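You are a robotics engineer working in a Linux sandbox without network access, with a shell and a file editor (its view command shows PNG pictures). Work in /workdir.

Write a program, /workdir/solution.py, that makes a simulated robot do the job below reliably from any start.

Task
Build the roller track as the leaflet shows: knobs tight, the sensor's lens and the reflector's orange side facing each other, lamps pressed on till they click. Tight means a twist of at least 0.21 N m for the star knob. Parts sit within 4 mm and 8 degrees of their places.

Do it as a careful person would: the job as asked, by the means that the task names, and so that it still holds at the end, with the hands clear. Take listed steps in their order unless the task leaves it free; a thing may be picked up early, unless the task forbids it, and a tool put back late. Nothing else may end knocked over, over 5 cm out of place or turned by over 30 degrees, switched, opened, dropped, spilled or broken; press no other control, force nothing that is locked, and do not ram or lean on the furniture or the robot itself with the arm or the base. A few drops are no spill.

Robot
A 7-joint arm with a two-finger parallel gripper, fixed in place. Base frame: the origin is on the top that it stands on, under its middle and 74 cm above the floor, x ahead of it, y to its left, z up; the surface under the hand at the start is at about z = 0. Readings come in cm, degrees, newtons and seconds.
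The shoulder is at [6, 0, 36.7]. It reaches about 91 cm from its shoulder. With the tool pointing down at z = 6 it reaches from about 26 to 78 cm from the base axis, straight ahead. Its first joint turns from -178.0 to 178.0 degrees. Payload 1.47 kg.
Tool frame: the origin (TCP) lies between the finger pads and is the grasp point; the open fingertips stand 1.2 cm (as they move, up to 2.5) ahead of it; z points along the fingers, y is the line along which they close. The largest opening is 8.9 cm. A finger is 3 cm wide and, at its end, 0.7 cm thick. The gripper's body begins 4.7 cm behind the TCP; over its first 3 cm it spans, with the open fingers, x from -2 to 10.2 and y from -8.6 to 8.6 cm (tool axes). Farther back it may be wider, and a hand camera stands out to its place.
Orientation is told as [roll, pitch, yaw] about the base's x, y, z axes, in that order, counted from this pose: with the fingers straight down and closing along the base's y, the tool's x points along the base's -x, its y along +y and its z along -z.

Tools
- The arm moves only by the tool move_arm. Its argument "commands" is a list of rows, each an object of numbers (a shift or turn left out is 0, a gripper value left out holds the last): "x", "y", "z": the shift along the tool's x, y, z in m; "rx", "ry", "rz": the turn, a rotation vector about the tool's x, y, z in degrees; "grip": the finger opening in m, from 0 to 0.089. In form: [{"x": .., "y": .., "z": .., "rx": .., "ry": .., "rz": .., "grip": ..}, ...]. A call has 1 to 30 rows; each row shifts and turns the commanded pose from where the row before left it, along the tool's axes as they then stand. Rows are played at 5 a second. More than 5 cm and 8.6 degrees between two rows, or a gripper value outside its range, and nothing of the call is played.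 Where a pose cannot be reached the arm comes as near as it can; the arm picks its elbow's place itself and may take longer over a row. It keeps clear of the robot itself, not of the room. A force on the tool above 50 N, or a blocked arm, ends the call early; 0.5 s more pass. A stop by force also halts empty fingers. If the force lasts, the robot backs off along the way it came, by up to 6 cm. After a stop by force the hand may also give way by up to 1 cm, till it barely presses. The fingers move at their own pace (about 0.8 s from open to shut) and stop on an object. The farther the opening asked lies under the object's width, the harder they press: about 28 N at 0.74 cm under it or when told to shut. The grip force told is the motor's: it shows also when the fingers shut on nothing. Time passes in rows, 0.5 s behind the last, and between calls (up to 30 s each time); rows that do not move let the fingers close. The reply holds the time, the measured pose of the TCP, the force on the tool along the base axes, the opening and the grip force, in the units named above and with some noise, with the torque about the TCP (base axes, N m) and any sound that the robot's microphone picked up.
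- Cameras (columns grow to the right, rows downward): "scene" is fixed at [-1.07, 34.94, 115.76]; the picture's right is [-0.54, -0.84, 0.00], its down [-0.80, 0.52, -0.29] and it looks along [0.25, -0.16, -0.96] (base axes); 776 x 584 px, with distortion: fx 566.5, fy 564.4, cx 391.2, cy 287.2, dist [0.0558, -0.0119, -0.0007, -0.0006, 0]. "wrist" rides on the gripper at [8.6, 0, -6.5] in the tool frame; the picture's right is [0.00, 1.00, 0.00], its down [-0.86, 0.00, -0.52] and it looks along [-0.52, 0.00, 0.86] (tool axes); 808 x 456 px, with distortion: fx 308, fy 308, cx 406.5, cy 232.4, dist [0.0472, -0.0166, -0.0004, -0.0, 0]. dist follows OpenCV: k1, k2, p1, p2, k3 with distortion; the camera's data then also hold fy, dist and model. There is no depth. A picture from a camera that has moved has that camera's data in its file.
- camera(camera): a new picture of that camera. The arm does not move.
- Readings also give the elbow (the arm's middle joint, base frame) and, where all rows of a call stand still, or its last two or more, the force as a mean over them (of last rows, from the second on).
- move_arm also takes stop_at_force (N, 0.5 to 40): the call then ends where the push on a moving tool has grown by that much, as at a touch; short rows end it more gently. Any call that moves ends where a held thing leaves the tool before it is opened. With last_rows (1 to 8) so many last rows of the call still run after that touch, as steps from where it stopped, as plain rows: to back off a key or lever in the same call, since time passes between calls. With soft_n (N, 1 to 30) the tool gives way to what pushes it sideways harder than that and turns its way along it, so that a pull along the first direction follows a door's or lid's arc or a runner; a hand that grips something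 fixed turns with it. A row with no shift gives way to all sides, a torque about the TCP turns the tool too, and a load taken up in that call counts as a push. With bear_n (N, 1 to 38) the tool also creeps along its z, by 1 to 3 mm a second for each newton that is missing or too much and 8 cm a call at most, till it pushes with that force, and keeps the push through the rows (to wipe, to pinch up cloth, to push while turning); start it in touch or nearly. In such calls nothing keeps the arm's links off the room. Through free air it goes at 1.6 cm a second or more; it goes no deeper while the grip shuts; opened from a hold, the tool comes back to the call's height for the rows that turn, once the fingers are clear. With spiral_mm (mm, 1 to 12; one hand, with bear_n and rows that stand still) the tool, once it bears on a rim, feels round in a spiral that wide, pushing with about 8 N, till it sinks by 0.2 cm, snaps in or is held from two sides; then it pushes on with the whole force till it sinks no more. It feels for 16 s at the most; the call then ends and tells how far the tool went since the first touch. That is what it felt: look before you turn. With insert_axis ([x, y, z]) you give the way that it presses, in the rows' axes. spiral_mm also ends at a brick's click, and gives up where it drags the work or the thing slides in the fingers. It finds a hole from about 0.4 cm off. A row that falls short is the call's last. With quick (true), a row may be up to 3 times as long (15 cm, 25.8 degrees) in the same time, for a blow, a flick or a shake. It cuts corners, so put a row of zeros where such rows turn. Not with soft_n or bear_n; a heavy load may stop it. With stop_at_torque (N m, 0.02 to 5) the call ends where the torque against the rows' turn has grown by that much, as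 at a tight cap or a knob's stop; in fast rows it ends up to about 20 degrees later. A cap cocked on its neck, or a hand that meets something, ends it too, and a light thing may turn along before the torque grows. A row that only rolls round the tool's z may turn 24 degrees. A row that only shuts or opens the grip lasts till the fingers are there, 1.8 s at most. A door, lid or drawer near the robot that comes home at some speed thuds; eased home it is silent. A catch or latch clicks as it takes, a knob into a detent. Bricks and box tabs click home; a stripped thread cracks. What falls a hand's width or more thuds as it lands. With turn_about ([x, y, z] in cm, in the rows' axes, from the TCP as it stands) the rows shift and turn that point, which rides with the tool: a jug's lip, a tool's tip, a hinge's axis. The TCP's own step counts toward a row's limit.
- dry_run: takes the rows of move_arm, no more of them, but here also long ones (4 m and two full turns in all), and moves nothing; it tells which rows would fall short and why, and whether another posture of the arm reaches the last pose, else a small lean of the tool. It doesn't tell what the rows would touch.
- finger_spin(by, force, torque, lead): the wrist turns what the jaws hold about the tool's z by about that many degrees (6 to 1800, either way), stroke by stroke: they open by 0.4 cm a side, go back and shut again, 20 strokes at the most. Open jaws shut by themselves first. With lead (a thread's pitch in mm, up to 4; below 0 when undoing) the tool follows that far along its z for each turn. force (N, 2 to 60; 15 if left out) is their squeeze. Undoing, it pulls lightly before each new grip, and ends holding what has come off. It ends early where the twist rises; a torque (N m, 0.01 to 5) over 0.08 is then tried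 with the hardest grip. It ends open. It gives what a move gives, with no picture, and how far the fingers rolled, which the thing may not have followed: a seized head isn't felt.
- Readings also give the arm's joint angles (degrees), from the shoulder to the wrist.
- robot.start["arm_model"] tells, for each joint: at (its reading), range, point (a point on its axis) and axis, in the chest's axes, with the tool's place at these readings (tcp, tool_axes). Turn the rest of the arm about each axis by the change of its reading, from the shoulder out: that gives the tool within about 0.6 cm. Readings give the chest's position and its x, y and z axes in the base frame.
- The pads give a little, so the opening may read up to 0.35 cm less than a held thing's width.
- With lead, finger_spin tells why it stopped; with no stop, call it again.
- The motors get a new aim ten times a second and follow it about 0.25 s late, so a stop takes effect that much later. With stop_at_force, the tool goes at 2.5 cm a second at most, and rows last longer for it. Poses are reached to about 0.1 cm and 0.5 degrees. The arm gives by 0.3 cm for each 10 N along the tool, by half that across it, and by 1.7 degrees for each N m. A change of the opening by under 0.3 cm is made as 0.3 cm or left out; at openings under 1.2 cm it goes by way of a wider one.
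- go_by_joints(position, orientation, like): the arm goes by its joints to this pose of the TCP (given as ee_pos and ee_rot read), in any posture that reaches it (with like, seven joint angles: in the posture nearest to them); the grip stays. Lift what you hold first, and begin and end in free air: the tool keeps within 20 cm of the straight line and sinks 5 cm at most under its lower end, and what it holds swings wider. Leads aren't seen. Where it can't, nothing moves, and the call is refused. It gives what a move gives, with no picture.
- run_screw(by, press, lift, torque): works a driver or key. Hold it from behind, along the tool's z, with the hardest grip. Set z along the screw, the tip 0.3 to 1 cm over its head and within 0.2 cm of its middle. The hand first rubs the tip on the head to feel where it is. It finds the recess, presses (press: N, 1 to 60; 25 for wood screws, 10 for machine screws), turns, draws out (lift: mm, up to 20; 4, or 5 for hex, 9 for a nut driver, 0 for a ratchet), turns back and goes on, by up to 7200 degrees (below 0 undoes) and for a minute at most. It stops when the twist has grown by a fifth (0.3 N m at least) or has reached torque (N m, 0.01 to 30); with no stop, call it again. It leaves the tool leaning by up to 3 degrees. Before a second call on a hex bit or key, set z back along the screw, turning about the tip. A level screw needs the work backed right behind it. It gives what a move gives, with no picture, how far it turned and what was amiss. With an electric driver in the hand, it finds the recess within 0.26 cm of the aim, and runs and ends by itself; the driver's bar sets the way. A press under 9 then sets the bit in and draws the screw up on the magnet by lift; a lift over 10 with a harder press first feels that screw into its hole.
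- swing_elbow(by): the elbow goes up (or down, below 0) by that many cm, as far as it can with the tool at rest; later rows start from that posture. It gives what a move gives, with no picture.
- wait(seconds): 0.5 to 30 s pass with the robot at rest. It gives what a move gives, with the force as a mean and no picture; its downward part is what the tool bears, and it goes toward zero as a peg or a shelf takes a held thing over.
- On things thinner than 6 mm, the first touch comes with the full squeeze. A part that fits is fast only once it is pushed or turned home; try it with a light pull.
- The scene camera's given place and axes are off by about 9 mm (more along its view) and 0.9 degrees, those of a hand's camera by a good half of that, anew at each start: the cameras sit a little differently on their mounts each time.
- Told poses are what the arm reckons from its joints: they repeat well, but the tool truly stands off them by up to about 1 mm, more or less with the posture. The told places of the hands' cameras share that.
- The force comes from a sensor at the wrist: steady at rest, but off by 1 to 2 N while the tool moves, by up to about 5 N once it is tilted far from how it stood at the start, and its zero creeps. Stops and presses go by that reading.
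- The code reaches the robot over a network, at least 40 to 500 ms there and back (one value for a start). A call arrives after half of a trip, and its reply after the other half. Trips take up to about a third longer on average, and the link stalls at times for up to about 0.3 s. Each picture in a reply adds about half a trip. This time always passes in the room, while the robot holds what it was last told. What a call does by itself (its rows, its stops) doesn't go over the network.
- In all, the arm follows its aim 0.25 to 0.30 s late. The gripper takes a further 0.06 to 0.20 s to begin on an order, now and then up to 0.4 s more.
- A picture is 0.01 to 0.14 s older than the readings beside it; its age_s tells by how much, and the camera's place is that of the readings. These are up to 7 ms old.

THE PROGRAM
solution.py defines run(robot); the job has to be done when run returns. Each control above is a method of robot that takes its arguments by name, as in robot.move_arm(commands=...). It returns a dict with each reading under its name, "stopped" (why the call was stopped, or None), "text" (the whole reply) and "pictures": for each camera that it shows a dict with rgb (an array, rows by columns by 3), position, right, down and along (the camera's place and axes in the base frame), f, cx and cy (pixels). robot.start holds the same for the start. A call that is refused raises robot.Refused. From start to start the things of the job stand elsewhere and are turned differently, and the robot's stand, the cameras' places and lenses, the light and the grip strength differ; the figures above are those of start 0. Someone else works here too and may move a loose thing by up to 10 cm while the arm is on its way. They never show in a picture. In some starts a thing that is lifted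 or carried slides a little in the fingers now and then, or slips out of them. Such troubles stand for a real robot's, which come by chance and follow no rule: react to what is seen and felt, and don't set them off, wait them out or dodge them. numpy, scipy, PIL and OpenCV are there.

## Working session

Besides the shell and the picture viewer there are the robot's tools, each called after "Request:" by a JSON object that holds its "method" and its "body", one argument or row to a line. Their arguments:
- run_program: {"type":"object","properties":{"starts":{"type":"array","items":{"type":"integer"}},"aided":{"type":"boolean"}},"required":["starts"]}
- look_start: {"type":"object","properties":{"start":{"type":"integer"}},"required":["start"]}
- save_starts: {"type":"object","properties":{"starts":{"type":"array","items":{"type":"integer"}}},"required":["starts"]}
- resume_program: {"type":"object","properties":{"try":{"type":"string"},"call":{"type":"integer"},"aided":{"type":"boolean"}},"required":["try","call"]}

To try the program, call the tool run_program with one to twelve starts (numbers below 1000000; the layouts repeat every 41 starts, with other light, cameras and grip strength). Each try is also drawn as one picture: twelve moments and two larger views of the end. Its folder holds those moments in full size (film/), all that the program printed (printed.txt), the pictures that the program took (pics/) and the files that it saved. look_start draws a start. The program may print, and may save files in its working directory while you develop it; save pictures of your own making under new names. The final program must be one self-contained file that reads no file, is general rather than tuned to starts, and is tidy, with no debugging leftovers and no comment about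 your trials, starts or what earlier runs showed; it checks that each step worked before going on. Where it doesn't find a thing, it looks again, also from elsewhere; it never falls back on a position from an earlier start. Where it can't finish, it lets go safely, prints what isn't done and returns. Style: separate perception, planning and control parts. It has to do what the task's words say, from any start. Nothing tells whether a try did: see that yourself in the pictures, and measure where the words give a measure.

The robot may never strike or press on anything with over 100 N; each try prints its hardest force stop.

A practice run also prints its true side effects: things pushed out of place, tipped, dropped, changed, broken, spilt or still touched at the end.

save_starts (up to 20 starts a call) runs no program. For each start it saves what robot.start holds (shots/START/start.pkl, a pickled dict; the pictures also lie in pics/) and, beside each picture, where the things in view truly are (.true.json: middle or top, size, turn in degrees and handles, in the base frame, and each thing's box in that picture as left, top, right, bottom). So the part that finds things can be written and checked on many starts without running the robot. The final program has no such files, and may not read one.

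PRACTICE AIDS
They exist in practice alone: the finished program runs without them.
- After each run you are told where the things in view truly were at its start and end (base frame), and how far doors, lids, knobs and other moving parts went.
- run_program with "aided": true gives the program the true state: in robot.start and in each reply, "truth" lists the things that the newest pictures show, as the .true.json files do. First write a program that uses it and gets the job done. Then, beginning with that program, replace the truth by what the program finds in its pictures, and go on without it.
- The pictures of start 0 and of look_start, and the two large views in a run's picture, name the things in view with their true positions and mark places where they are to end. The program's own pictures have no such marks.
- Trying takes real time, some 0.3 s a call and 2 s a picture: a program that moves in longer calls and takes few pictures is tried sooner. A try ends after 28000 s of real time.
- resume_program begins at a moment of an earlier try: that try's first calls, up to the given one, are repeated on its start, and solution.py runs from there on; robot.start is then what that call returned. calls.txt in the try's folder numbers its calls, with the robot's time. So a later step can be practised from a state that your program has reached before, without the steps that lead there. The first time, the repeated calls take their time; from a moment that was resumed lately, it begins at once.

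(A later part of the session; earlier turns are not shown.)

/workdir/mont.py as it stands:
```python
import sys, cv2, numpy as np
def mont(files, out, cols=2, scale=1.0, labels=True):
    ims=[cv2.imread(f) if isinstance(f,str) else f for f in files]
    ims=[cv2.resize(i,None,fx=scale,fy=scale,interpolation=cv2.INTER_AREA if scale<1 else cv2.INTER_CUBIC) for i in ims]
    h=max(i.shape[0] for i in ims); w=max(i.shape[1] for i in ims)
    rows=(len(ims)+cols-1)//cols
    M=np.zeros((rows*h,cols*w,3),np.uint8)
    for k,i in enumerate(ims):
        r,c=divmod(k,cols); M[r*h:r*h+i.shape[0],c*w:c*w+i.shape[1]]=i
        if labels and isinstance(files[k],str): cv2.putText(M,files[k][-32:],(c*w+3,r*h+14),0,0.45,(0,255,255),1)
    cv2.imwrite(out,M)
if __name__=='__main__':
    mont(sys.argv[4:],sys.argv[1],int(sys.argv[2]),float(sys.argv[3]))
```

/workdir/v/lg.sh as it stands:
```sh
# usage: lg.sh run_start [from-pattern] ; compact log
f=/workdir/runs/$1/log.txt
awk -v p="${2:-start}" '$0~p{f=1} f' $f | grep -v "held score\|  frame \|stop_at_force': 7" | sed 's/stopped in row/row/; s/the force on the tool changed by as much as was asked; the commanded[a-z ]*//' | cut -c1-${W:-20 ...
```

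```bash
cd /workdir && cat hooks.py | head -120; ls runs/043_start75/state | tail -30 | tr '\n' ' '; ls runs/043_start75/pics | sed -n 1,6p; ls runs/042_start30 runs/042_start30/pics | head; ls v | tr '\n' ' '
```

```text
"""dev logging: exec'd after the sources. Writes log.txt and state/*.pkl in the cwd."""
import os,pickle,time as _time,traceback as _tb
class _L: f=None;t=0;calls=0;pics=0;w=None;truth=None
def log(*a):
    if _L.f is None: _L.f=open('log.txt','w');os.makedirs('state',exist_ok=True)
    print(f'{_L.t:6.0f} #{_L.calls:<4}',*[np.round(x,2) if isinstance(x,(float,np.floating,np.ndarray)) else x for x in a],file=_L.f,flush=True)
def loc(p):
    return apply(inverse(_L.w.scene.frame),p) if _L.w and _L.w.scene else p
class Proxy:
    def __init__(s,r): s.r=r;s.start=r.start;s.Refused=r.Refused
    def __getattr__(s,n):
        def f(**k):
            try: rep=getattr(s.r,n)(**k)
            except s.r.Refused as e: log('   REFUSED',n,str(e)[:60],_L.w and _L.w.arm.joints.round(),np.round(k.get('like',0)),np.round(k.get('position',0)));raise
            _L.calls+=1;_L.t=rep.get('t',_L.t)
            if n=='camera': _L.truth=rep.get('truth')
            if 'ee_pos' in rep:
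                tx=rep['text'];h=re.findall(r'heard[^|\n]*',tx)
                if rep['stopped'] or h or n=='finger_spin' or 'bear_n' in k:
                    log('     ',n,{a:b for a,b in k.items() if a not in('commands','like','position','orientation','insert_axis')},loc(np.array(rep['ee_pos'])),'w',rep['width'],'F',rep['wrist_force'],str(rep['stopped'])[:90],h,re.findall(r'fingers rolled[^|]*\| strokes[^|]*',tx), tx[-200:].replace('\n',' ') if 'bear_n' in k else '')
            return rep
        return f
def _wrap(cls,name,before=None,after=None):
    o=getattr(cls,name)
    def f(self,*a,**k):
        if before: before(self,*a,**k)
        t=_time.process_time();r=o(self,*a,**k)
        if after: after(self,r,_time.process_time()-t,*a,**k)
        return r
    setattr(cls,name,f)
def dumpstate(tag,view=None):
    w=_L.w;sc=w.scene
    d=dict(tag=tag,call=_L.calls,mount=w.arm.camera.mount,grey=w.arm.camera.grey,seat=w.arm.seat,joints=w.arm.joints,opening=w.arm.opening,truth=_L.truth,fixed=[STEPS.index(s) for s in w.fixed])
    if view: d['view']=dict(told=view.told,tool=view.tool,opening=view.opening,focal=view.focal,middle=view.middle,bend=view.bend)
    if sc: d.update(frame=sc.frame,furniture=sc.furniture.fields(),backdrop=sc.backdrop.fields(),rack=sc.rack,parts=[(p.kind.name,p.pose,p.score,p.step and STEPS.index(p.step)) for p in sc.parts],
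        held=sc.parts.index(w.held) if w.held in sc.parts else None,grip=w.grip and tuple(w.grip),failures=w.planner.failures)
    pickle.dump(d,open(f'state/{_L.calls:04d}_{tag}.pkl','wb'))
def _lean(T): return int(round(angle_between(T[:3,2],-Z)))
def _mv(m): return 'None' if not m else f'SHOVE top={m.on_top} {m.part.kind.name} at {np.round(loc(m.part.middle()),1)} by {np.round(m.place[:3,3]-m.part.pose[:3,3],1)} lean {_lean(m.pick.tool)} cost {m.pick.cost:.1f}' if isinstance(m,Shove) else f"{m.part.kind.name} at {np.round(loc(m.part.middle()),1)} -> {m.step.name if m.step else np.round(loc(m.drop.place[:3,3]),0)} lean {_lean(m.pick.tool) if m.pick else '-'},{_lean(m.drop.tool)} cost {m.grip.cost:.1f},{m.pick.cost if m.pick else 0:.1f},{m.drop.cost:.1f} op {m.pick.opening if m.pick else 0:.1f},{m.drop.opening:.1f} ways {len(m.pick.loaded) if m.pick else 0}"
def _terr(kind,P):
    c=[np.array(t['centre']) for t in (_L.truth or []) if kind.name.split()[-1] in t['name']] if isinstance(_L.truth,list) else []
    d=min((apply(P,kind.middle)-x for x in c),key=np.linalg.norm,default=None)
    return '' if d is None or np.linalg.norm(d)>3 else f'err {np.round(d,2)}'
_wrap(Worker,'__init__',after=lambda s,r,t,*a:setattr(_L,'w',s))
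_wrap(Arm,'look',after=lambda s,r,t:dumpstate('look',r))
_wrap(Job,'advance',before=lambda s,st:(log('ADVANCE',st.name),dumpstate('advance')))
_wrap(Job,'recover',before=lambda s,e:(log('SETBACK',str(e),_tb.format_exc() if 'worked out' in str(e) else '',[(p.kind.name,np.round(loc(p.middle()),1)) for p in e.doubtful]),dumpstate('setback')))
_wrap(Job,'survey',before=lambda s:log('SURVEY'))
_wrap(Worker,'look_again',before=lambda s,parts,spot,*a,**k:log(' look_again',[p.kind.name for p in parts],loc(spot)))
_wrap(Worker,'approach',before=lambda s,m:log(' MOVE',_mv(m)))
_wrap(Worker,'grasp',after=lambda s,r,t,m:log('  grasped w',s.arm.opening))
_wrap(Worker,'set_down',before=lambda s:log(' set_down'))
_wrap(Worker,'lower',after=lambda s,r,t,tool:log('  lowered, above',r))
_wrap(Planner,'next_move',after=lambda s,r,t,st:(t>5 or not r) and log(' planned',bool(r),'cpu',t))
_wrap(Scene,'search',before=lambda s,*a,**k:setattr(s,'_old',list(s.parts)),after=lambda s,r,t,v,*a,**k:log('  search',len(v),'views cpu',t,[(p.kind.name,np.round(loc(p.middle()),1).tolist(),round(float(p.pose[2,2]),2),round(float(p.score),2))+(() if p.front_known else ('front?',)) for p in s.parts if p not in s._old],'MISSING' if any(map(s.missing,KINDS)) else '',[k.name for k in KINDS if s.missing(k)]))
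_wrap(Scene,'displaced',after=lambda s,r,t,v:r and log('  DISPLACED',[p.step.name for p in r]))
def _rf(s,r,t,p,v):
    if sys._getframe(2).f_code.co_name in('approach','as_left','grasp') or r[1]<.3: log('  refit',sys._getframe(2).f_code.co_name,p.kind.name,'score',r[1],'moved',np.array(apart(p.pose@pose(p.kind.middle),r[0]@pose(p.kind.middle))),_terr(p.kind,r[0]))
_wrap(Scene,'refitted',after=_rf)
def _hp(s,r,t,p,g,v):
    d=difference(pose(),inverse(r[0])@g.tool);pt=apply(inverse(r[0]),g.point)-apply(inverse(g.tool),g.point)
    log('  held score',r[1],'shift',pt,'turn',np.degrees(d[3:]),_terr(p.kind,v.tool@inverse(r[0])))
_wrap(Scene,'held_pose',after=_hp)
_wrap(Scene,'frame_in',after=lambda s,r,t,v,sp,*a:log('  frame',apply(r@inverse(s.frame),sp)-sp,np.degrees(difference(s.frame,r)[3:])))
_run=run
def run(robot):
    np.set_printoptions(precision=2,suppress=True,linewidth=250)
    log('start')
    try: _run(Proxy(robot))
    except Exception: log(_tb.format_exc());raise
    log('END frame',_L.w.scene.frame[:3,3],heading(_L.w.scene.frame[:3,0]))
0499_look.pkl 0504_look.pkl 0504_setback.pkl 0507_look.pkl 0509_look.pkl 0514_look.pkl 0516_advance.pkl 0516_look.pkl 0522_look.pkl 0527_look.pkl 0529_look.pkl 0531_look.pkl 0536_look.pkl 0538_look.pkl 0540_look.pkl 0545_look.pkl 0547_look.pkl 0549_look.pkl 0555_look.pkl 0555_setback.pkl 0558_look.pkl 0560_look.pkl 0565_look.pkl 0568_advance.pkl 0568_look.pkl 0574_look.pkl 0579_look.pkl 0581_look.pkl 0583_look.pkl 0589_look.pkl 000_scene.json
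000_scene.png
000_wrist.json
000_wrist.png
001_wrist.json
001_wrist.png
runs/042_start30:
calls.txt
film
film.png
pics
printed.txt
solution.py

runs/042_start30/pics:
000_scene.json
a.png a1.png all.sh b.png b0.png b0.txt b1.png b1.txt b10.png b11.png b12.png b13.png b14.png b15.png b16.png b17.png b18.png b19.png b2.png b2.txt b20.png b21.png b22.png b23.png b24.png b25.png b26.png b27.png b28.png b29.png b3.png b4.png b5.png b6.png b7.png b8.png b9.png bench.out bench.py bench2.py c.png cal.pkl cal.py crop.py d.png dbg.py dbg2.py dbg3.py dbg4.py dbg5.py dbg6.py dbg7.py det.py det1.pkl det12.pkl det19.pkl det22.pkl det26.pkl det28.pkl det3.pkl det4.pkl det5.pkl det6.pkl det8.pkl det9.pkl e1.py e10.py e11.py e12.py e13.py e14.py e15.py e16.py e17.py e18.py e19.py e2.py e20.py e21.py e22.py e3.py e4.py e5.py e6.py e7.py e8.py e9.py end0.png end1.png fixscenes.py fr.py frames.pkl furn.py hops.py hops2.py hops3.py hops4.py hops5.py hops6.py hops7.py hops8.py lg.sh lint.py m.png mem.py miss.py mkdata.py nr10.pkl nr20.pkl nr25.pkl nr28.pkl o1 o2 ov.png ov.py ped.py pick.py plan.py plan_all.txt planall.txt prof.py r3.py ref.py refl.py rt.py rt1.pkl rt8.pkl rt9.pkl scene0.pkl scene1.pkl scene10.pkl scene100.pkl scene10_0.pkl scene10_1.pkl scene10_nr.pkl scene11.pkl scene11_0.pkl scene12.pkl scene12_0.pkl scene12_1.pkl scene12_10.pkl scene13.pkl scene13_0.pkl scene14.pkl scene14_16.pkl scene15.pkl scene15_0.pkl scene16.pkl scene16_0.pkl scene17.pkl scene17_0.pkl scene18.pkl scene18_0.pkl scene19.pkl scene19_0.pkl scene19_16.pkl scene19_7.pkl scene1_0.pkl scene1_16.pkl scene2.pkl scene20.pkl scene20_0.pkl scene20_nr.pkl scene21.pkl scene21_0.pkl scene21_1.pkl scene21_17.pkl scene22.pkl scene22_0.pkl scene23.pkl scene23_0.pkl scene23_15.pkl scene24.pkl scene25.pkl scene25_0.pkl scene25_nr.pkl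 scene26.pkl scene26_0.pkl scene27.pkl scene27_0.pkl scene27_5.pkl scene28.pkl scene28_0.pkl scene28_nr.pkl scene29.pkl scene29_0.pkl scene2_0.pkl scene3.pkl scene3_0.pkl scene3_17.pkl scene4.pkl scene4_0.pkl scene4_1.pkl scene4_2.pkl scene4_3.pkl scene4_4.pkl scene4_5.pkl scene4_6.pkl scene4_7.pkl scene4_8.pkl scene4_9.pkl scene5.pkl scene5_0.pkl scene6.pkl scene6_0.pkl scene6_1.pkl scene6_10.pkl scene6_2.pkl scene6_3.pkl scene6_4.pkl scene6_5.pkl scene7.pkl scene7_0.pkl scene8.pkl scene8_17.pkl scene8_18.pkl scene9.pkl scene9_0.pkl scenex.pkl shove.py show.png show.py st1.pkl st12.pkl st22.pkl st26.pkl st28.pkl st4.pkl st5.pkl st6.pkl t.py t1.py t10.py t11.py t12.py t13.py t14.py t15.py t16.py t2.py t20.py t21.py t22.py t23.py t24.py t25.py t3.py t30.py t31.py t32.py t33.py t34.py t35.py t4.py t40.py t41.py t42.py t43.py t44.py t5.py t6.py t7.py t8.py t9.py t9.txt trace.py why.py 
```

```bash
cd /workdir && cat src/d_vision.py; grep -n "END_STOP" src/c_shapes.py src/e_finding.py; grep -n "def judged" -A22 src/e_finding.py; grep -n "def loose" -A12 src/e_finding.py
```

```text
# ======================================================================================
# Perception: pictures, colours and the fitting of shapes to edges
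# ======================================================================================

# Paint: hue (degrees), its tolerance, least and greatest saturation.
COLOURS = {BLUE: (221, 16, 0.30, 2), CYAN: (202, 10, 0.40, 2), YELLOW: (45, 9, 0.56, 2),
           ORANGE: (22, 9, 0.66, 2), RED: (1, 12, 0.48, 2), GREEN: (133, 20, 0.24, 2), WOOD: (32, 9, 0.26, 0.66),
           AMBER: (27, 12, 0.58, 2)}


def ramp(value, zero, one):
    return np.clip((value - zero) / (one - zero), 0, 1)


def sample(image, pixels):
    """Values of an image at pixel positions given in an array of any shape."""
    flat = pixels.reshape(-1, 2).astype(np.float32)
    rows = -(-len(flat) // 1024)
    grid = np.resize(flat, (rows, 1024, 2))
    values = cv2.remap(image, grid, None, cv2.INTER_LINEAR, borderMode=cv2.BORDER_REPLICATE)
    return values.reshape(rows * 1024, -1)[:len(flat)].reshape(pixels.shape[:-1] + image.shape[2:])


class Camera:
    """What is learnt about a camera: how it truly sits, and how the grey table looks in it."""

    def __init__(self):
        self.mount = np.eye(4)
        self.grey = None
        self.calibrated = False

    def balance(self, pictures):
        pixels = np.concatenate([cv2.blur(rgb, (5, 5))[::4, ::4].reshape(-1, 3) for rgb in pictures]) + 1.0
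        pixels = pixels[pixels.mean(1) > 0.6 * np.median(pixels)]
        tint = np.log(pixels / pixels.mean(1, keepdims=True))
        centre = np.zeros(3)
        for reach in (0.25, 0.12, 0.06, 0.04):
            close = length(tint - centre) < reach
            centre = np.median(tint[close], axis=0)
        self.grey = np.median(pixels[close], axis=0)


class View:
    """One picture, with the pose that it was taken from."""

    def __init__(self, picture, camera, tool=None, opening=None):
        self.rgb, self.camera, self.tool, self.opening = np.ascontiguousarray(picture['rgb']), camera, tool, opening
        axes = Rotation.from_matrix(np.array([picture['right'], picture['down'], picture['along']]).T)
        self.told = pose(picture['position'], axes.as_matrix())
        self.slack = np.zeros(6)
        self.focal = np.array([picture['f'], picture.get('fy', picture['f'])])
        self.middle = np.array([picture['cx'], picture['cy']])
        self.bend = np.array(picture.get('dist', np.zeros(5)), float)
        self.size = np.array(self.rgb.shape[1::-1])
        self.maps, self.telling = {}, {}
        self.depth = self.behind = None
        self.update()

    def update(self):
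        self.pose = nudged(self.told @ self.camera.mount, self.slack)
        self.eye = self.pose[:3, 3]

    def project(self, points):
        local = (points - self.eye) @ self.pose[:3, :3]
        depth = np.maximum(local[..., 2], 1e-3)
        x, y = local[..., 0] / depth, local[..., 1] / depth
        square = np.minimum(x * x + y * y, 2.8)
        k1, k2, p1, p2, k3 = self.bend
        scale = 1 + square * (k1 + square * (k2 + square * k3))
        skew = np.where(square < 2.8, 1.0, 0.0)
        return self.middle + self.focal * np.stack([x * scale + skew * (2 * p1 * x * y + p2 * (square + 2 * x * x)),
                                                    y * scale + skew * (2 * p2 * x * y + p1 * (square + 2 * y * y))], -1)

    def rays(self, pixels):
        matrix = np.array([[self.focal[0], 0, self.middle[0]], [0, self.focal[1], self.middle[1]], [0, 0, 1]])
        flat = cv2.undistortPoints(np.array(pixels, float).reshape(-1, 1, 2), matrix, self.bend).reshape(-1, 2)
        return unit(np.c_[flat, np.ones(len(flat))]) @ self.pose[:3, :3].T

    def shows(self, pixels, border=3):
        """Whether pixels lie in the picture; before calibration, the fingers' corner is left out."""
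        column, row, (width, height) = pixels[..., 0], pixels[..., 1], self.size
        inside = (column > border) & (column < width - 1 - border) & (row > border) & (row < height - 1 - border)
        if self.tool is not None and not self.camera.calibrated:
            inside &= (row < 0.55 * height) | (np.abs(column / width - 0.5) < 0.07)
        return inside

    def fingers(self, grow=0.12):
        if self.tool is None or not self.camera.calibrated:
            return FRAME[:0]
        return finger_shapes(self.opening, grow).at(nudged(self.tool, np.r_[self.slack[:3], 0, 0, 0]))

    def image(self):
        """The picture, slightly smoothed, in units of the table's grey."""
        if 'image' not in self.maps:
            self.maps['image'] = cv2.GaussianBlur((self.rgb / self.camera.grey).astype(np.float32), (0, 0), 0.7)
        return self.maps['image']

    def likeness(self, paint, pixels):
        """How well the colours at pixels go with a paint, from 0 to 1."""
        if paint not in self.maps:
            self.maps[paint] = np.round(255 * self.paint_map(paint)).astype(np.uint8)
        return sample(self.maps[paint], pixels) / np.float32(255)

    def paint_map(self, paint):
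        hue, saturation, value = cv2.split(cv2.cvtColor(self.image(), cv2.COLOR_RGB2HSV))
        saturation = saturation * value / (value + 0.04)
        if paint in COLOURS:
            middle, spread, low, high = COLOURS[paint]
            return (ramp(np.abs(wrapped(hue - middle)), spread + 3, spread - 3) * ramp(value, 0.08, 0.18)
                    * ramp(saturation, low - 0.07, low + 0.07) * ramp(saturation, high + 0.07, high - 0.07))
        if paint == BLACK:
            return ramp(value, 0.62, 0.38) * ramp(saturation * value, 0.17, 0.09)
        if paint == WHITE:
            return ramp(saturation, 0.36, 0.2) * ramp(value, 0.3, 0.5)
        if paint == PAPER:
            red, _, blue = cv2.split(cv2.blur(self.image(), (3, 3)))
            warmth = (red - blue) / (value + 0.05)
            return ramp(warmth, 0.005, 0.04) * ramp(warmth, 0.22, 0.15)
        if paint == BRIGHT:
            window = int(4000 / max(self.eye[2], 16)) | 1
            usual = cv2.medianBlur(np.clip(value * 100, 1, 255).astype(np.uint8), window) / 100
            return ramp(value / np.maximum(usual, 0.95 * np.median(value)), 1.08, 1.25) * ramp(saturation, 0.3, 0.18)
        size = 0.3 * self.focal[0] / self.eye[2]
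        change = np.hypot(*np.gradient(cv2.GaussianBlur(np.log(value + 0.1), (0, 0), size / 2))) * size
        return ramp(cv2.GaussianBlur(change, (0, 0), size), 0.04, 0.14) * ramp(saturation * value, 0.25, 0.12)

    def learn_backdrop(self, known):
        """Notes how far the known things are, and their paints, at every third pixel."""
        columns, rows = np.meshgrid(*(np.arange(1, size, 3) for size in self.size))
        solid = known + self.fingers(0.2)
        strips = np.array_split(self.rays(np.stack([columns, rows], -1)), 8)
        depth, piece, _ = map(np.concatenate, zip(*(solid.cast(self.eye, strip) for strip in strips)))
        self.depth = ndimage.minimum_filter(depth.reshape(rows.shape), 2)
        self.behind = np.where(piece < 0, PLAIN, solid.paint[piece]).reshape(rows.shape)
        self.telling = {}

    def reaches(self, points):
        """Whether points are in the picture and in front of the backdrop; their pixels and backdrop cells."""
        pixels = self.project(points)
        row, column = (np.clip(pixels[..., 1 - i] / 3, 0, size - 1).astype(int) for i, size in enumerate(self.depth.shape))
        ahead = length(points - self.eye) < self.depth[row, column] + 0.6
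        return self.shows(pixels) & ahead, pixels, (row, column)

    def testimony(self, points, paint):
        """How much the view has to say on whether points bear a paint, and what it says."""
        if paint not in self.telling:
            alike = [PAPER, paint] + ([METAL, BLACK] if paint in (BRIGHT, SHINY) else [])
            self.telling[paint] = ~ndimage.maximum_filter(np.isin(self.behind, alike), 3)
        seen, pixels, cells = self.reaches(points)
        return seen & self.telling[paint][cells], self.likeness(paint, pixels)


class Contour:
    """The edges of a solid that a view should show, and where the picture has them."""

    def __init__(self, solid, view, others=None, gap=4.0, fingers=None):
        self.view = view
        scale = length(solid.centre - view.eye).mean() / view.focal[0]
        points, tangents = solid.outline(view.eye, gap * scale)
        keep = view.shows(view.project(points))
        points, tangents = points[keep], tangents[keep]
        rays = unit(points - view.eye)
        depth = length(points - view.eye)
        across = np.cross(rays, tangents)
        fingers = view.fingers() if fingers is None else fingers
        scene = union([solid, fingers] + ([] if others is None else [others]))
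        keep = (solid.cast(view.eye, rays)[0] > depth - 0.06) & (length(across) > 0.25)
        keep &= scene[len(solid):].cast(view.eye, rays)[0] > depth - 0.5
        points, tangents, rays, depth, across = (a[keep] for a in (points, tangents, rays, depth, unit(across)))
        sides = []
        for sign in (-1, 1):
            beside = unit(rays + sign * across * 1.6 / view.focal[0])
            far, piece, normal = scene.cast(view.eye, beside)
            hit = view.eye + beside * np.minimum(far, 1e3)[:, None]
            sides.append((piece, normal, hit, np.where(piece < 0, PLAIN, scene.paint[piece])))
        (piece_a, normal_a, hit_a, paint_a), (piece_b, normal_b, hit_b, paint_b) = sides
        own = np.stack([(piece >= 0) & (piece < len(solid)) for piece in (piece_a, piece_b)], 1)
        on_finger = np.stack([(piece >= len(solid)) & (piece < len(solid) + len(fingers))
                              for piece in (piece_a, piece_b)], 1).any(1)
        crease = ((normal_a * normal_b).sum(1) < 0.8) | (np.abs(((hit_a - hit_b) * normal_a).sum(1)) > 0.25)
        border = (paint_a != paint_b) | ~own.all(1)
        keep = own.any(1) & (border | crease) & ~(on_finger & (paint_a == paint_b))
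        self.points, self.border, self.own = points[keep], border[keep], own[keep]
        self.paints = np.stack([paint_a, paint_b], 1)[keep]
        self.pixels = view.project(self.points)
        self.along = unit(view.project(self.points + 0.01 * tangents[keep]) - self.pixels)
        self.normal = self.along[:, ::-1] * (1, -1)
        toward = view.project(self.points + 0.01 * across[keep]) - self.pixels
        self.normal *= np.sign((self.normal * toward).sum(1))[:, None]
        self.slope = np.stack([((view.project(self.points + 0.01 * axis) - self.pixels) * self.normal).sum(1) * 100
                               for axis in np.eye(3)], 1)

    def search(self, reach):
        """Offsets (pixels, along the normals) of the best edges within reach, and their quality."""
        if not len(self.points):
            return np.zeros(0), np.zeros(0)
        steps = np.arange(-np.ceil(reach) - 3, np.ceil(reach) + 4)
        line = self.pixels[:, None] + steps[:, None] * self.normal[:, None]
        colour = np.mean([sample(self.view.image(), line + aside * self.along[:, None])
                          for aside in (-1.5, 0, 1.5)], 0)
        change = colour[:, 2:] - colour[:, :-2]
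        light = change.mean(2, keepdims=True)
        size = np.sqrt(light[..., 0] ** 2 + 1.5 * ((change - light) ** 2).sum(2))
        before, here, after = size[:, 1:-3], size[:, 2:-2], size[:, 3:-1]
        strength = here / (colour[:, 3:-3].mean(2) + 0.15)
        quality = np.where((here >= before) & (here > after), ramp(strength, 0.04, 0.2) + 0.3 * np.minimum(strength, 1), 0)
        for paint in np.unique(self.paints):
            if paint < METAL:
                rows = (self.paints == paint).any(1)
                like = self.view.likeness(paint, line[rows])
                for side, seen in enumerate((like[:, 1:-5], like[:, 5:-1])):
                    expected = (self.paints[rows, side] == paint)[:, None]
                    mine = self.own[rows, side][:, None]
                    quality[rows] *= np.where(expected, np.where(mine, 0.1 + 0.9 * seen, 0.6 + 0.4 * seen),
                                              1 - (0.4 if paint in (PAPER, BLACK, WHITE) else 0.75) * seen)
        best = (quality * np.exp(-(steps[3:-3] / reach) ** 2)).argmax(1)
        pick = np.arange(len(best)), best
        fine = 0.5 * (before[pick] - after[pick]) / (before[pick] - 2 * here[pick] + after[pick] - 1e-6)
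        return steps[3:-3][best] + np.clip(fine, -0.5, 0.5), np.minimum(quality[pick], 1)

    def rows(self, origin):
        """How the edges move along their normals when the solid is nudged about origin."""
        return np.c_[self.slope, np.cross(self.points - origin, self.slope)]


def robust_step(rows, offsets, weights, scale, stiffness, pull):
    """The step that best explains the offsets, held to pull by the stiffness matrix."""
    step = np.zeros(rows.shape[1])
    for widen in (2.0, 1.3, 1.0, 1.0):
        weight = weights / (1 + ((offsets - rows @ step) / (scale * widen)) ** 2) ** 2 / (4 * scale) ** 2
        normal = rows.T @ (rows * weight[:, None]) + stiffness
        step = np.linalg.solve(normal, rows.T @ (weight * offsets) + stiffness @ pull)
    return step, normal


def stiffness_of(shift, turn, axes=np.eye(3)):
    """Stiffness that lets a pose stray by about shift (cm) and turn (degrees) along the axes."""
    matrix = np.zeros((6, 6))
    matrix[:3, :3] = axes / (np.ones(3) * shift) ** 2 @ axes.T
    matrix[3:, 3:] = axes / np.radians(np.ones(3) * turn) ** 2 @ axes.T
    return matrix


def fit(shape, start, views, others, stiffness, reaches=(10, 6, 4, 2.5, 2), gap=4.0, pivot=None, anchor=None):
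    """Moves a shape from start onto its edges; gives the pose and the share of its border found."""
    middle = pose(shape.centre.mean(0) if pivot is None else pivot)
    here, anchor = start @ middle, (start if anchor is None else anchor) @ middle
    shape = shape.at(inverse(middle))
    found = 0.0
    for reach in reaches:
        contours = [Contour(shape.at(here), view, others, gap) for view in views]
        if sum(len(contour.points) for contour in contours) < 8:
            return start, 0.0
        rows = np.concatenate([contour.rows(here[:3, 3]) for contour in contours])
        border = np.concatenate([contour.border for contour in contours])
        offsets, quality = map(np.concatenate, zip(*(contour.search(reach) for contour in contours)))
        step, _ = robust_step(rows, offsets, quality * np.where(border, 1, 0.4), max(0.6, reach / 3), stiffness,
                              difference(here, anchor))
        here = nudged(here, step)
        found = (border * ramp(quality, 0.05, 0.4) * ramp(np.abs(offsets - rows @ step), 1.8, 0.8)).sum() / (border.sum() + 4)
    return here @ inverse(middle), found


def calibrate(frame, views, camera, reaches=(22, 16, 11, 8, 5, 4, 3, 2, 2)):
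    """Finds the frame's pose and the camera's true seat together, from views of the frame."""
    count = len(views)
    stiffness = np.zeros((12 + 6 * count,) * 2)
    stiffness[:6, :6] = stiffness_of((5, 5, 0.05), (0.03, 0.03, 10))
    stiffness[6:12, 6:12] = stiffness_of(0.6, 1.0)
    for reach in reaches:
        rows, offsets, weights = [], [], []
        for i, view in enumerate(views):
            contour = Contour(FRAME.at(frame), view, gap=5.0)
            offset, quality = contour.search(reach)
            block = np.zeros((len(offset), len(stiffness)))
            own = -contour.rows(view.eye)
            block[:, :6] = contour.rows(frame[:3, 3])
            block[:, 6:12] = np.c_[own[:, :3] @ view.told[:3, :3], own[:, 3:] @ view.told[:3, :3]]
            block[:, 12 + 6 * i:18 + 6 * i] = own
            stiffness[12 + 6 * i:18 + 6 * i, 12 + 6 * i:18 + 6 * i] = stiffness_of(0.05, 0.06)
            rows.append(block)
            offsets.append(offset)
            weights.append(quality * np.where(contour.border, 1, 0.3 if reach < 6 else 0))
        rows, offsets, weights = map(np.concatenate, (rows, offsets, weights))
        level = flat_pose(*frame[:2, 3], heading(frame[:3, 0]))
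        pull = np.concatenate([difference(frame, level), difference(camera.mount, np.eye(4))]
                              + [-view.slack for view in views])
        step, _ = robust_step(rows, offsets, weights, max(0.5, reach / 3), stiffness, pull)
        frame, camera.mount = nudged(frame, step[:6]), nudged(camera.mount, step[6:12])
        camera.calibrated = camera.calibrated or reach < 5
        for i, view in enumerate(views):
            view.slack = view.slack + step[12 + 6 * i:18 + 6 * i]
            view.update()
    return frame, (weights * (np.abs(offsets - rows @ step) < 1)).sum() / (weights.sum() + 1e-6)
src/c_shapes.py:167:END_STOP = Kind('end stop', 1, stop_shape(), [RED], [UPRIGHT, spin(1, 90)], False, True, (0.6, 8.8, (0.4, 4.3, 7.0)))
src/c_shapes.py:181:KINDS = [RAIL, BRAKE_ROLLER, END_STOP, STEEL_ROLLER, GREEN_LAMP, SENSOR, RED_LAMP, REFLECTOR, KNOB]
src/c_shapes.py:198:    steps.append(Step('end stop', END_STOP, (0, STOP_SLOT, 6.5), spin(2, 90), 3.2, 42))
src/e_finding.py:411:    if kind is END_STOP:
214:def judged(kind, place, views, known, stiffness, reaches=(6, 4, 3, 2, 2)):
215-    """A part's pose fitted to the views, and how well they bear it out (0 to 1)."""
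216-    place, edges = fit(kind.shape, place, views, known, stiffness, reaches, 4.0 if kind.bar else 2.5, kind.middle)
217-    paints = agreement(kind, place[None], views)[1][0]
218-    sunk = max(-kind.foot(place), (kind.depths - known.distance(apply(place, kind.core), 2.0)).max())
219-    return place, edges * ramp(paints, 0.15, 0.6) * ramp(sunk, 1.1, 0.5)
220-
221-
222-def settled(kind, place, score, views, known):
223-    """The level pose in place of a fitted one, if the views bear that out as well."""
224-    ups = [rest[2, :3] for rest in kind.rests]
225-    if kind.round and abs(place[2, 2]) < 0.7:
226-        ups = [unit(place[2, :3] * (1, 1, 0))]
227-    up = place[:3, :3] @ min(ups, key=lambda own: angle_between(own, place[2, :3]))
228-    middle = apply(place, kind.middle)
229-    level = pose(middle, aligning(up, Z) @ place[:3, :3]) @ pose(-kind.middle)
230-    floors = np.array([0.0, RAIL_PLATE, RACK_FLOOR, RACK_AXLE - 1.25, BOARD_TOP, RACK_TOP, FRAME_TOP + RAIL_PLATE])
231-    lift = min(floors - kind.foot(level), key=lambda rise: abs(rise) - 0.1 * (rise == -kind.foot(level)))
232-    if angle_between(up, Z) < 12 and abs(lift) < 0.35:
233-        level, level_score = judged(kind, shifted(level, lift * Z), views, known, FLAT, (3, 2, 2))
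234-        if level_score > score - 0.05:
235-            return upright_about_axis(kind, level), level_score
236-    return upright_about_axis(kind, place), score
210:def loose(kind, place):
211-    return stiffness_of(1.5, (20, 20, 0.1 if kind.round else 20), place[:3, :3])
212-
213-
214-def judged(kind, place, views, known, stiffness, reaches=(6, 4, 3, 2, 2)):
215-    """A part's pose fitted to the views, and how well they bear it out (0 to 1)."""
216-    place, edges = fit(kind.shape, place, views, known, stiffness, reaches, 4.0 if kind.bar else 2.5, kind.middle)
217-    paints = agreement(kind, place[None], views)[1][0]
218-    sunk = max(-kind.foot(place), (kind.depths - known.distance(apply(place, kind.core), 2.0)).max())
219-    return place, edges * ramp(paints, 0.15, 0.6) * ramp(sunk, 1.1, 0.5)
220-
221-
222-def settled(kind, place, score, views, known):
```

```bash
cd /workdir && cat v/t42.py v/t44.py | head -80; grep -n "def stop_shape" -A14 src/c_shapes.py; grep -n "STOP_SLOT" src/*.py; ls runs/043_start75/state | awk -F_ '$1>=360 && $1<=392' | tr '\n' ' '; cat v/ref.py | head -50; grep -n "def load" -A30 *.py | head -80
```

```text
import cv2,numpy as np,glob
S=[30,31,32,33,34,35,36,37,38,39,40,168]
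for k in range(2):
    ims=[]
    for s in S[6*k:6*k+6]:
        im=cv2.imread(f'runs/042_start{s}/film.png')[600:]
        im=cv2.convertScaleAbs(im[:,640:],alpha=1.25);cv2.putText(im,str(s),(5,25),0,0.9,(255,255,255),2);ims.append(im)
    cv2.imwrite(f'v/end{k}.png',np.vstack([np.hstack(ims[i:i+2]) for i in (0,2,4)]))
from dev import *
import glob
F=flat_pose(32.5,9,0)
fs=sorted(glob.glob('runs/042_start38/pics/*_wrist.png'),key=lambda n:int(os.path.basename(n).split('_')[0]))
ims=[]
P=apply(F,(*STUDS[1],8.2))
for f in fs[-5:]:
    v=View(loadpic(f),Camera());im=cv2.convertScaleAbs(np.ascontiguousarray(v.rgb[:,:,::-1]),alpha=1.5);ims.append(cv2.resize(cropat(v,im,P,1,70),(240,240)))
cv2.imwrite('v/a.png',np.hstack(ims))
for f in fs[-75:]:
    c=json.load(open(f.replace('.png','.json')));print(os.path.basename(f)[:4],np.round(c['position'],0),np.round(c['along'],1),end=' | ')
84:def stop_shape():
85-    stripes = (-3.5, -2.45, -1.05, 1.05, 2.45, 3.5)
86-    return union([box((-0.2, 0.2), (-8.8, 8.8), stripes[i:i + 2], WHITE if i % 2 else RED) for i in range(5)])
87-
88-
89-def rail_shape():
90-    """The origin lies on the underside, midway between the holes; the wall is on the +x side."""
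91-    holes = [rod(0.5, (-0.01, RAIL_PLATE + 0.01), PLAIN, (0, y)) for y in (-13.5, 13.5)]
92-    return union([box((-1.25, 1.95), (-18.7, 18.7), (0, RAIL_PLATE), YELLOW),
93-                  box((1.95, 2.25), (-18.7, 18.7), (0, 2.37), YELLOW), *holes])
94-
95-
96-def hand_tip(opening):
97-    """How far the fingertips stand ahead of the TCP."""
98-    return np.sqrt(5.5 ** 2 - (opening / 2 - 0.9) ** 2) - 3.0
src/c_shapes.py:13:STOP_SLOT = -18.52
src/c_shapes.py:40:    cuts = [-20.45, *around(STOP_SLOT, 0.28)]
src/c_shapes.py:198:    steps.append(Step('end stop', END_STOP, (0, STOP_SLOT, 6.5), spin(2, 90), 3.2, 42))
0363_look.pkl 0365_look.pkl 0367_look.pkl 0373_look.pkl 0380_look.pkl 0383_look.pkl 0385_look.pkl 0390_advance.pkl 0390_look.pkl from dev import *
def feats(a,b):
    line=np.linspace(a,b,41);tcp=limbs(line)[2];ch=np.linspace(tcp[0],tcp[-1],41)
    o=postures(tool_at(b));near=np.abs(o-b).max(1).min() if len(o) else None
    return f'{a.round().astype(int)} {b.round().astype(int)} tcp {tcp[0].round()} {tcp[-1].round()} stray {to_segment(tcp,tcp[0],tcp[-1]+1e-6).max():.1f} sink {min(tcp[0,2],tcp[-1,2])-tcp[:,2].min():.1f} trunk {trunk_gap(line).min():.1f} room {joint_room(line).min():.0f} lean {angle_between(tool_at(b)[:3,2],-Z):.0f}'
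for run,call,st in (('020_start0',303,11),('020_start1',296,10),('020_start3',None,10)):
    d,sc=loadstate(run,call,'advance');pl=Planner(sc);m=pl.next_move(STEPS[st])
    if st==11: q0=d['joints'];cs=Room(sc.obstacles()).route(q0,m.pick.empty_joints,m.pick.opening)
    else: q0=m.pick.loaded_joints;cs=Room(sc.obstacles(m.part)).route(q0,m.drop.loaded_joints,.3,apply(inverse(m.grip.tool),RAIL.points[::3]))
    hs=hops(q0,cs);print(run,'stuck at',loadstate(run,call and call+10,'setback')[0]['joints'].round())
    for a,b in zip([q0]+hs,hs): print('  ',feats(a,b))
ba.py:4:def load(f):
ba.py-5-    c=json.load(open(f.replace('.png','.json')));c['bgr']=cv2.imread(f)
ba.py-6-    R=np.array([c['right'],c['down'],c['along']]).T;u,_,v=np.linalg.svd(R);c['R']=u@v;c['p']=np.array(c['position'])
ba.py-7-    c['K']=np.array([[c['f'],0,c['cx']],[0,c['fy'],c['cy']],[0,0,1.]]);c['D']=np.array(c['dist'],float);return c
ba.py-8-def norm(c,uv): return cv2.undistortPoints(np.array(uv,float).reshape(-1,1,2),c['K'],c['D']).reshape(-1,2)
ba.py-9-if __name__=='__main__':
ba.py-10-    fs=[f for r in sys.argv[1:] for f in sorted(glob.glob(f'runs/{r}/pics/*wrist.png'))[1:]]
ba.py-11-    C=[load(f) for f in fs]
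ba.py-12-    sift=cv2.SIFT_create(contrastThreshold=0.02,enable_precise_upscale=True)
ba.py-13-    mask=np.full((456,808),255,np.uint8);mask[295:,90:290]=0;mask[295:,510:700]=0
ba.py-14-    for c in C:
ba.py-15-        k,d=sift.detectAndCompute(cv2.cvtColor(c['bgr'],cv2.COLOR_BGR2GRAY),mask);c['k']=norm(c,[x.pt for x in k]);c['d']=d;c['s']=np.array([x.size for x in k])
ba.py-16-    bf=cv2.BFMatcher();I=[];J=[];A=[];B=[]
ba.py-17-    for i in range(len(C)):
ba.py-18-        for j in range(i):
ba.py-19-            a,b=C[i],C[j]
ba.py-20-            if np.linalg.norm(a['p']-b['p'])>35 or np.linalg.norm(a['p']-b['p'])<4: continue
ba.py-21-            m=[x[0] for x in bf.knnMatch(a['d'],b['d'],k=2) if x[0].distance<0.7*x[1].distance and a['s'][x[0].queryIdx]<8]
ba.py-22-            for x in m: I.append(i);J.append(j);A.append(a['k'][x.queryIdx]);B.append(b['k'][x.trainIdx])
ba.py-23-    I,J=np.array(I),np.array(J);A=np.c_[A,np.ones(len(A))];B=np.c_[B,np.ones(len(B))]
ba.py-24-    Rs=np.array([c['R'] for c in C]);Ps=np.array([c['p'] for c in C])
ba.py-25-    def res(x,sel):
ba.py-26-        R=Rs@Rot.from_rotvec(x[3:6]).as_matrix();P=Ps+Rs@x[:3]
ba.py-27-        a=np.einsum('nij,nj->ni',R[I[sel]],A[sel]);b=np.einsum('nij,nj->ni',R[J[sel]],B[sel]);t=P[J[sel]]-P[I[sel]]
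ba.py-28-        e=(np.cross(a,b)*t).sum(1)
ba.py-29-        return 308*e/np.sqrt((np.cross(b,t)**2).sum(1)+(np.cross(a,t)**2).sum(1))
ba.py-30-    x=np.zeros(6);sel=np.abs(res(x,np.ones(len(I),bool)))<15
ba.py-31-    for sc in (3,1,0.5):
ba.py-32-        r=least_squares(res,x,args=(sel,),loss='cauchy',f_scale=sc,x_scale=[1,1,1,.02,.02,.02]);x=r.x
ba.py-33-        e=res(x,sel);print(sel.sum(),x[:3],np.degrees(x[3:]),np.median(np.abs(e)))
ba.py-34-    print(np.sqrt(np.diag(np.linalg.inv(r.jac.T@r.jac)))*0.5)
--
dev.py:7:def loadpic(f):
dev.py-8-    c=json.load(open(f.replace('.png','.json')));c['rgb']=cv2.imread(f)[:,:,::-1];return c
dev.py-9-def draw(view,solids,im=None,s=1,gain=1.6,blockers=None,col=(0,255,0),sp=2.0):
dev.py-10-    if im is None:
dev.py-11-        im=cv2.convertScaleAbs(np.ascontiguousarray(view.rgb[:,:,::-1]),alpha=gain); im=cv2.resize(im,None,fx=s,fy=s,interpolation=cv2.INTER_CUBIC)
dev.py-12-    for so in solids:
dev.py-13-        c=Contour(so,view,blockers,sp)
dev.py-14-        for u in c.pixels:
dev.py-15-            x,y=int(round((u[0]+.5)*s-.5)),int(round((u[1]+.5)*s-.5))
dev.py-16-            im[max(y,0):y+1+(s>1),max(x,0):x+1+(s>1)]=col
dev.py-17-    return im
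dev.py-18-def cropat(view,im,P,s,r):
dev.py-19-    u=view.project(np.array(P,float))*s;M=np.array([[1,0,r-round(u[0])],[0,1,r-round(u[1])]],float)
dev.py-20-    return cv2.warpAffine(im,M,(2*r,2*r))
dev.py:21:def loadsurvey(f):
dev.py-22-    s=pickle.load(open(f,'rb'));cam=Camera();views=[]
dev.py-23-    for v in s['views']:
dev.py-24-        p=dict(v['pic']);p['rgb']=cv2.imdecode(np.frombuffer(p['rgb'],np.uint8),1)
dev.py-25-        w=View(p,cam,opening=v['opening']);w.tool=w.told@inverse(s['seat']);w.tag=v['tag'];views.append(w)
dev.py-26-    cam.balance([w.rgb for w in views]);return cam,views
dev.py-27-def ortho(views,F,z=0,xr=(-50,50),yr=(-75,75),res=.2):
dev.py-28-    xs=np.arange(xr[1],xr[0],-res);ys=np.arange(yr[1],yr[0],-res)
dev.py-29-    P=apply(F,np.stack(np.meshgrid(xs,ys,[z],indexing='ij'),-1)[:,:,0]);acc=np.zeros(P.shape);best=np.full(P.shape[:2],1e9)
dev.py-30-    for v in views:
dev.py-31-        u=v.project(P);d=np.linalg.norm(P-v.eye,axis=-1);ok=v.shows(u)&((u[...,1]<290)|(abs(u[...,0]-404)<110));d[~ok]=1e9
dev.py-32-        m=d<best;acc[m]=sample(v.image(),u)[m];best=np.minimum(best,d)
dev.py-33-    return np.ascontiguousarray(np.clip(acc[:,:,::-1]*140,0,255).astype(np.uint8))
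dev.py-34-NS=(1,3,4,5,6,8,9,12,19,22,26,28)
dev.py-35-def survey(n):
dev.py-36-    d=pickle.load(open(f'/workdir/data/s{n}.pkl','rb'));cam=Camera();cam.mount,cam.grey,cam.calibrated=d['mount'],d['grey'],True;views=[]
dev.py-37-    for w in d['views']:
dev.py-38-        v=View(dict(rgb=cv2.imdecode(np.frombuffer(w['rgb'],np.uint8),1),right=X,down=Y,along=Z,position=X,f=w['focal'][0],fy=w['focal'][1],cx=w['middle'][0],cy=w['middle'][1],dist=w['bend']),cam,w['tool'],w['opening'])
dev.py-39-        v.told,v.slack=w['told'],w['slack'];v.update();views.append(v)
dev.py-40-    return d['frame'],views
dev.py-41-def truths(n):
dev.py-42-    out={}
dev.py-43-    for f in _g.glob(f'/workdir/shots/{n}/pics/*.true.json'):
dev.py-44-        for t in json.load(open(f))['things']: out[(t['name'],tuple(t['centre']))]=t
dev.py-45-    return list(out.values())
dev.py-46-KN={k.name:k for k in KINDS}
dev.py:47:def loadstate(run,call=None,tag='*'):
dev.py-48-    fs=sorted(_g.glob(f'/workdir/runs/{run}/state/*_{tag}.pkl'));f=[x for x in fs if call is None or int(os.path.basename(x)[:4])<=call][-1]
dev.py-49-    d=pickle.load(open(f,'rb'));sc=None
dev.py-50-    if 'frame' in d:
dev.py-51-        sc=Scene(d['frame']);sc.furniture=Solid(*d['furniture']);sc.backdrop=Solid(*d['backdrop']);sc.rack=d['rack']
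dev.py-52-        for a,P,s,st in d['parts']:
dev.py-53-            p=Part(KN[a],P,s);p.step=None if st is None else STEPS[st];p.front_known=True;sc.parts.append(p)
dev.py-54-        d['held']=None if d['held'] is None else sc.parts[d['held']];d['grip']=d['grip'] and Grip(*d['grip'])
```

```bash
cd /workdir && sed -n 55,90p dev.py; cat py; cat > v/t45.py <<'E'
from dev import *
import glob
def looks(run,a,b):
    out=[]
    for f in sorted(glob.glob(f'runs/{run}/state/*_look.pkl')):
        c=int(os.path.basename(f)[:4])
        if a<=c<=b: out.append(c)
    return out
print(looks('043_start75',360,392))
E
./py v/t45.py; grep -n "held score" runs/043_start75/log.txt | awk '$2>=790 && $2<=840' ; grep -n "held score" runs/043_start71/log.txt | awk '$2>=990 && $2<=1030'; grep "held score" runs/043_start78/log.txt | tail -22;  W=240 bash v/lg.sh 043_start78 "ADVANCE end stop" | head -30
```

```text
    return d,sc
def loadviews(run,c0,c1):
    """views taken at calls c0..c1"""
    fs=sorted(_g.glob(f'/workdir/runs/{run}/state/*_look.pkl'));out=[];cam=Camera();cam.calibrated=True
    last=pickle.load(open(fs[-1],'rb'));cam.mount=last['mount'];cam.grey=last['grey']
    for i,f in enumerate(fs):
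        if c0<=int(os.path.basename(f)[:4])<=c1:
            d=pickle.load(open(f,'rb'));v=View(loadpic(sorted(_g.glob(f'/workdir/runs/{run}/pics/*_wrist.png'),key=lambda n:int(os.path.basename(n).split('_')[0]))[i+2]),cam,d['view']['tool'],d['view']['opening']);v.told=d['view']['told'];v.update();v.call=d['call'];v.truth=d['truth'];out.append(v)
    return out
def savescene(sc,n):
    pickle.dump(dict(frame=sc.frame,furniture=sc.furniture.fields(),backdrop=sc.backdrop.fields(),rack=sc.rack,held=None,grip=None,parts=[(p.kind.name,p.pose,p.score,p.step and STEPS.index(p.step)) for p in sc.parts]),open(f'/workdir/v/scene{n}.pkl','wb'))
def loadscene(n):
    d=pickle.load(open(f'/workdir/v/scene{n}.pkl','rb'));sc=Scene(d['frame']);sc.furniture=Solid(*d['furniture']);sc.backdrop=Solid(*d['backdrop']);sc.rack=d['rack']
    for a,P,s,st in d['parts']:
        p=Part(KN[a],P,s);p.step=None if st is None else STEPS[st];p.front_known=True;sc.parts.append(p)
    return sc
PAL={AMBER:(20,120,240),BLUE:(200,80,20),CYAN:(220,170,40),YELLOW:(20,190,230),ORANGE:(20,120,240),RED:(30,30,210),GREEN:(50,160,40),WOOD:(100,160,210),PAPER:(230,240,245),BLACK:(50,50,50),WHITE:(250,250,250),METAL:(170,170,170),PLAIN:(120,120,120)}
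def render(solid,eye,at,size=(500,400),f=700):
    eye,at=np.array(eye,float),np.array(at,float);z=unit(at-eye);x=unit(np.cross(z,Z+1e-3*X));y=np.cross(z,x)
    u,v=np.meshgrid(np.arange(size[0])-size[0]/2,np.arange(size[1])-size[1]/2);rays=unit(u[...,None]*x+v[...,None]*y+f*z).reshape(-1,3)
    im=np.zeros((len(rays),3))
    for i in range(0,len(rays),20000):
        d,p,n=solid.cast(eye,rays[i:i+20000]);c=np.array([PAL[k] for k in solid.paint])[p]*(.65+.35*(n@unit(np.array([.3,.5,.8]))))[:,None];c[p<0]=(200,205,200);im[i:i+20000]=c
    return im.reshape(size[1],size[0],3).astype(np.uint8)
#!/bin/bash
cd /workdir; PYTHONPATH=$PYTHONPATH:/workdir OMP_NUM_THREADS=1 OPENBLAS_NUM_THREADS=1 exec python3 "$@"
[363, 365, 367, 373, 380, 383, 385, 390]
172:   814 #363    held score 0.67 shift [-0.09 -0.01  0.  ] turn [ 0.24 -3.02 -0.25] err [-0.2  -0.09  0.41]
174:   818 #365    held score 0.97 shift [ 0.   -0.01 -0.  ] turn [ 0.38 -0.01  0.11] err [-0.17 -0.06  0.34]
176:   820 #367    held score 0.99 shift [ 0.   -0.01 -0.  ] turn [0.2  0.02 0.1 ] err [-0.2  -0.04  0.37]
249:  1009 #529    held score 0.3 shift [ 0.01 -0.    0.  ] turn [-0.04 -0.03  0.01] err [-0.18  0.04  0.39]
251:  1011 #531    held score 0.31 shift [-0.04  0.    0.  ] turn [-0.03 -0.    0.02] err [-0.13 -0.06  0.35]
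253:  1013 #533    held score 0.31 shift [0. 0. 0.] turn [-0.02  0.    0.01] err [-0.13  0.02  0.42]
   401 #178    held score 0.68 shift [ 0.01  0.   -0.01] turn [ 0.    0.19 -0.01] err [-0.08 -0.05  0.13]
   435 #193    held score 0.75 shift [ 0.03  0.01 -0.14] turn [ 0.   -0.22 -0.21] err [-0.08  0.04  0.16]
   438 #195    held score 0.73 shift [-0.   -0.    0.01] turn [-0.    0.03 -0.01] err [-0.15 -0.03  0.11]
   441 #197    held score 0.67 shift [-0.02  0.   -0.01] turn [ 0.   -0.47 -0.03] err [-0.14 -0.01  0.11]
   477 #212    held score 0.79 shift [-0.03  0.01 -0.17] turn [ 0.   -0.32 -0.15] err [-0.14  0.03  0.08]
   480 #214    held score 0.77 shift [-0.   -0.    0.03] turn [-0.    0.05  0.01] err [-0.18 -0.03  0.1 ]
   484 #216    held score 0.78 shift [-0.02  0.    0.02] turn [ 0.   -0.29 -0.  ] err [-0.14 -0.06  0.03]
   521 #233    held score 0.79 shift [-0.03  0.01 -0.08] turn [ 0.   -0.11 -0.1 ] err [-0.09  0.04  0.1 ]
   525 #235    held score 0.77 shift [-0.    0.    0.01] turn [ 0.    0.01 -0.01] err [-0.08  0.04  0.08]
   529 #237    held score 0.77 shift [-0.02  0.    0.01] turn [ 0.   -0.23 -0.  ] err [-0.16  0.05  0.12]
   629 #277    held score 0.51 shift [-0.04  0.02  0.  ] turn [-0.04 -0.05  0.06] err [-0.06 -0.03  0.08]
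   632 #279    held score 0.51 shift [ 0.    0.01 -0.  ] turn [ 0.03 -0.03 -0.04] err [-0.02 -0.02  0.16]
   636 #281    held score 0.52 shift [ 0.  0. -0.] turn [ 0.08 -0.08 -0.05] err [-0.03 -0.02  0.16]
   670 #297    held score 0.4 shift [-0.02  0.    0.  ] turn [ 0.   -0.04  0.06] err [-0.19  0.03  0.21]
   674 #299    held score 0.4 shift [-0.01  0.    0.  ] turn [-0.03 -0.01 -0.01] err [-0.16  0.03  0.19]
   676 #301    held score 0.4 shift [-0.  0.  0.] turn [-0.03 -0.01 -0.02] err [-0.25  0.02  0.28]
   736 #328    held score 0.87 shift [-0.03  0.   -0.03] turn [-0.06 -0.83 -0.07] err [-0.06 -0.12  0.17]
   739 #330    held score 0.86 shift [-0.    0.    0.01] turn [-0.02 -0.02 -0.02] err [-0.06 -0.1   0.21]
   743 #332    held score 0.88 shift [ 0.   -0.    0.04] turn [-0.05  0.44 -0.03] err [-0.08 -0.14  0.  ]
   850 #380    held score 0.65 shift [-0.12  0.01 -0.03] turn [-0.04 -0.28 -0.19] err [-0.05  0.07  0.09]
   853 #382    held score 0.64 shift [0.01 0.01 0.01] turn [-0.04  0.04 -0.06] err [-0.05  0.05  0.06]
   856 #384    held score 0.61 shift [ 0.01 -0.    0.01] turn [-0.1  -0.02 -0.  ] err [-0.05  0.03  0.04]
   541 #242  ADVANCE end stop
   541 #242   MOVE end stop at [12.3 35.8  4.3] -> end stop lean 0,0 cost 0.0,0.2,0.5 op 2.2,2.2 ways 2
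   548 #246    refit approach end stop score 0.71 moved [0.05 0.85] err [-0.03 -0.13  0.01]
   556 #248    grasped w 0.4
   562 #250    FAULT injected end stop [13.49 33.43 15.63]
   566 #253  SETBACK the end stop slipped out of the fingers  []
   568 #254   look_again ['end stop'] [13.49 33.45  1.99]
   588 #266    search 5 views cpu 5.34 [('end stop', [19.1, 34.1, 0.2], -0.0, 0.56)]  []
   588 #266    search 5 views cpu 9.31 [('end stop', [19.1, 34.1, 0.2], -0.0, 0.56)]  []
   588 #266  ADVANCE end stop
   588 #266   MOVE end stop at [19.1 34.1  0.2] -> [ 2. 26.  3.] lean 0,0 cost 4.3,0.2,12.8 op 8.2,8.8 ways 2
   611 #270    refit approach end stop score 0.52 moved [0.02 0.1 ] err [-0.02 -0.06 -0.02]
   620 #273        move_arm {'stop_at_force': 6} [19.11 34.11  1.62] w 7.57 F [1.2, 0.0, 0.2] row 6: [] [] 
   622 #274    grasped w 6.99
   640 #283    lowered, above 0.15
   646 #286    refit as_left end stop score 0.59 moved [0.06 0.64] err [-0.01 -0.01  0.04]
   646 #286  ADVANCE end stop
   646 #286   MOVE end stop at [ 2.3 26.3  3. ] -> end stop lean 52,0 cost 4.1,13.7,0.8 op 2.5,2.2 ways 2
   652 #289    refit approach end stop score 0.83 moved [0.2  1.97] err [-0.11  0.16  0.06]
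   659 #291    grasped w 1.08
   685 #303    lowered, above 0.22
   691 #306    refit as_left end stop score 0.84 moved [0.15 0.49] err [-0.03  0.06  0.  ]
   691 #306   look_again [] [  0.15 -18.55   6.5 ]
   714 #319  ADVANCE far guide rail
   714 #319   MOVE guide rail at [ -0.7 -25.4   1.2] -> far guide rail lean 12,12 cost 5.2,1.7,0.6 op 1.4,2.1 ways 2
   720 #322    refit approach guide rail score 0.83 moved [0.12 0.26] err [-0.03 -0.   -0.01]
   728 #324    grasped w 0.29
   749 #334    lowered, above 0.02
   755 #337    refit as_left guide rail score 0.86 moved [0.05 0.08] err [-0.11 -0.04 -0.01]
   755 #337  ADVANCE near guide rail
```

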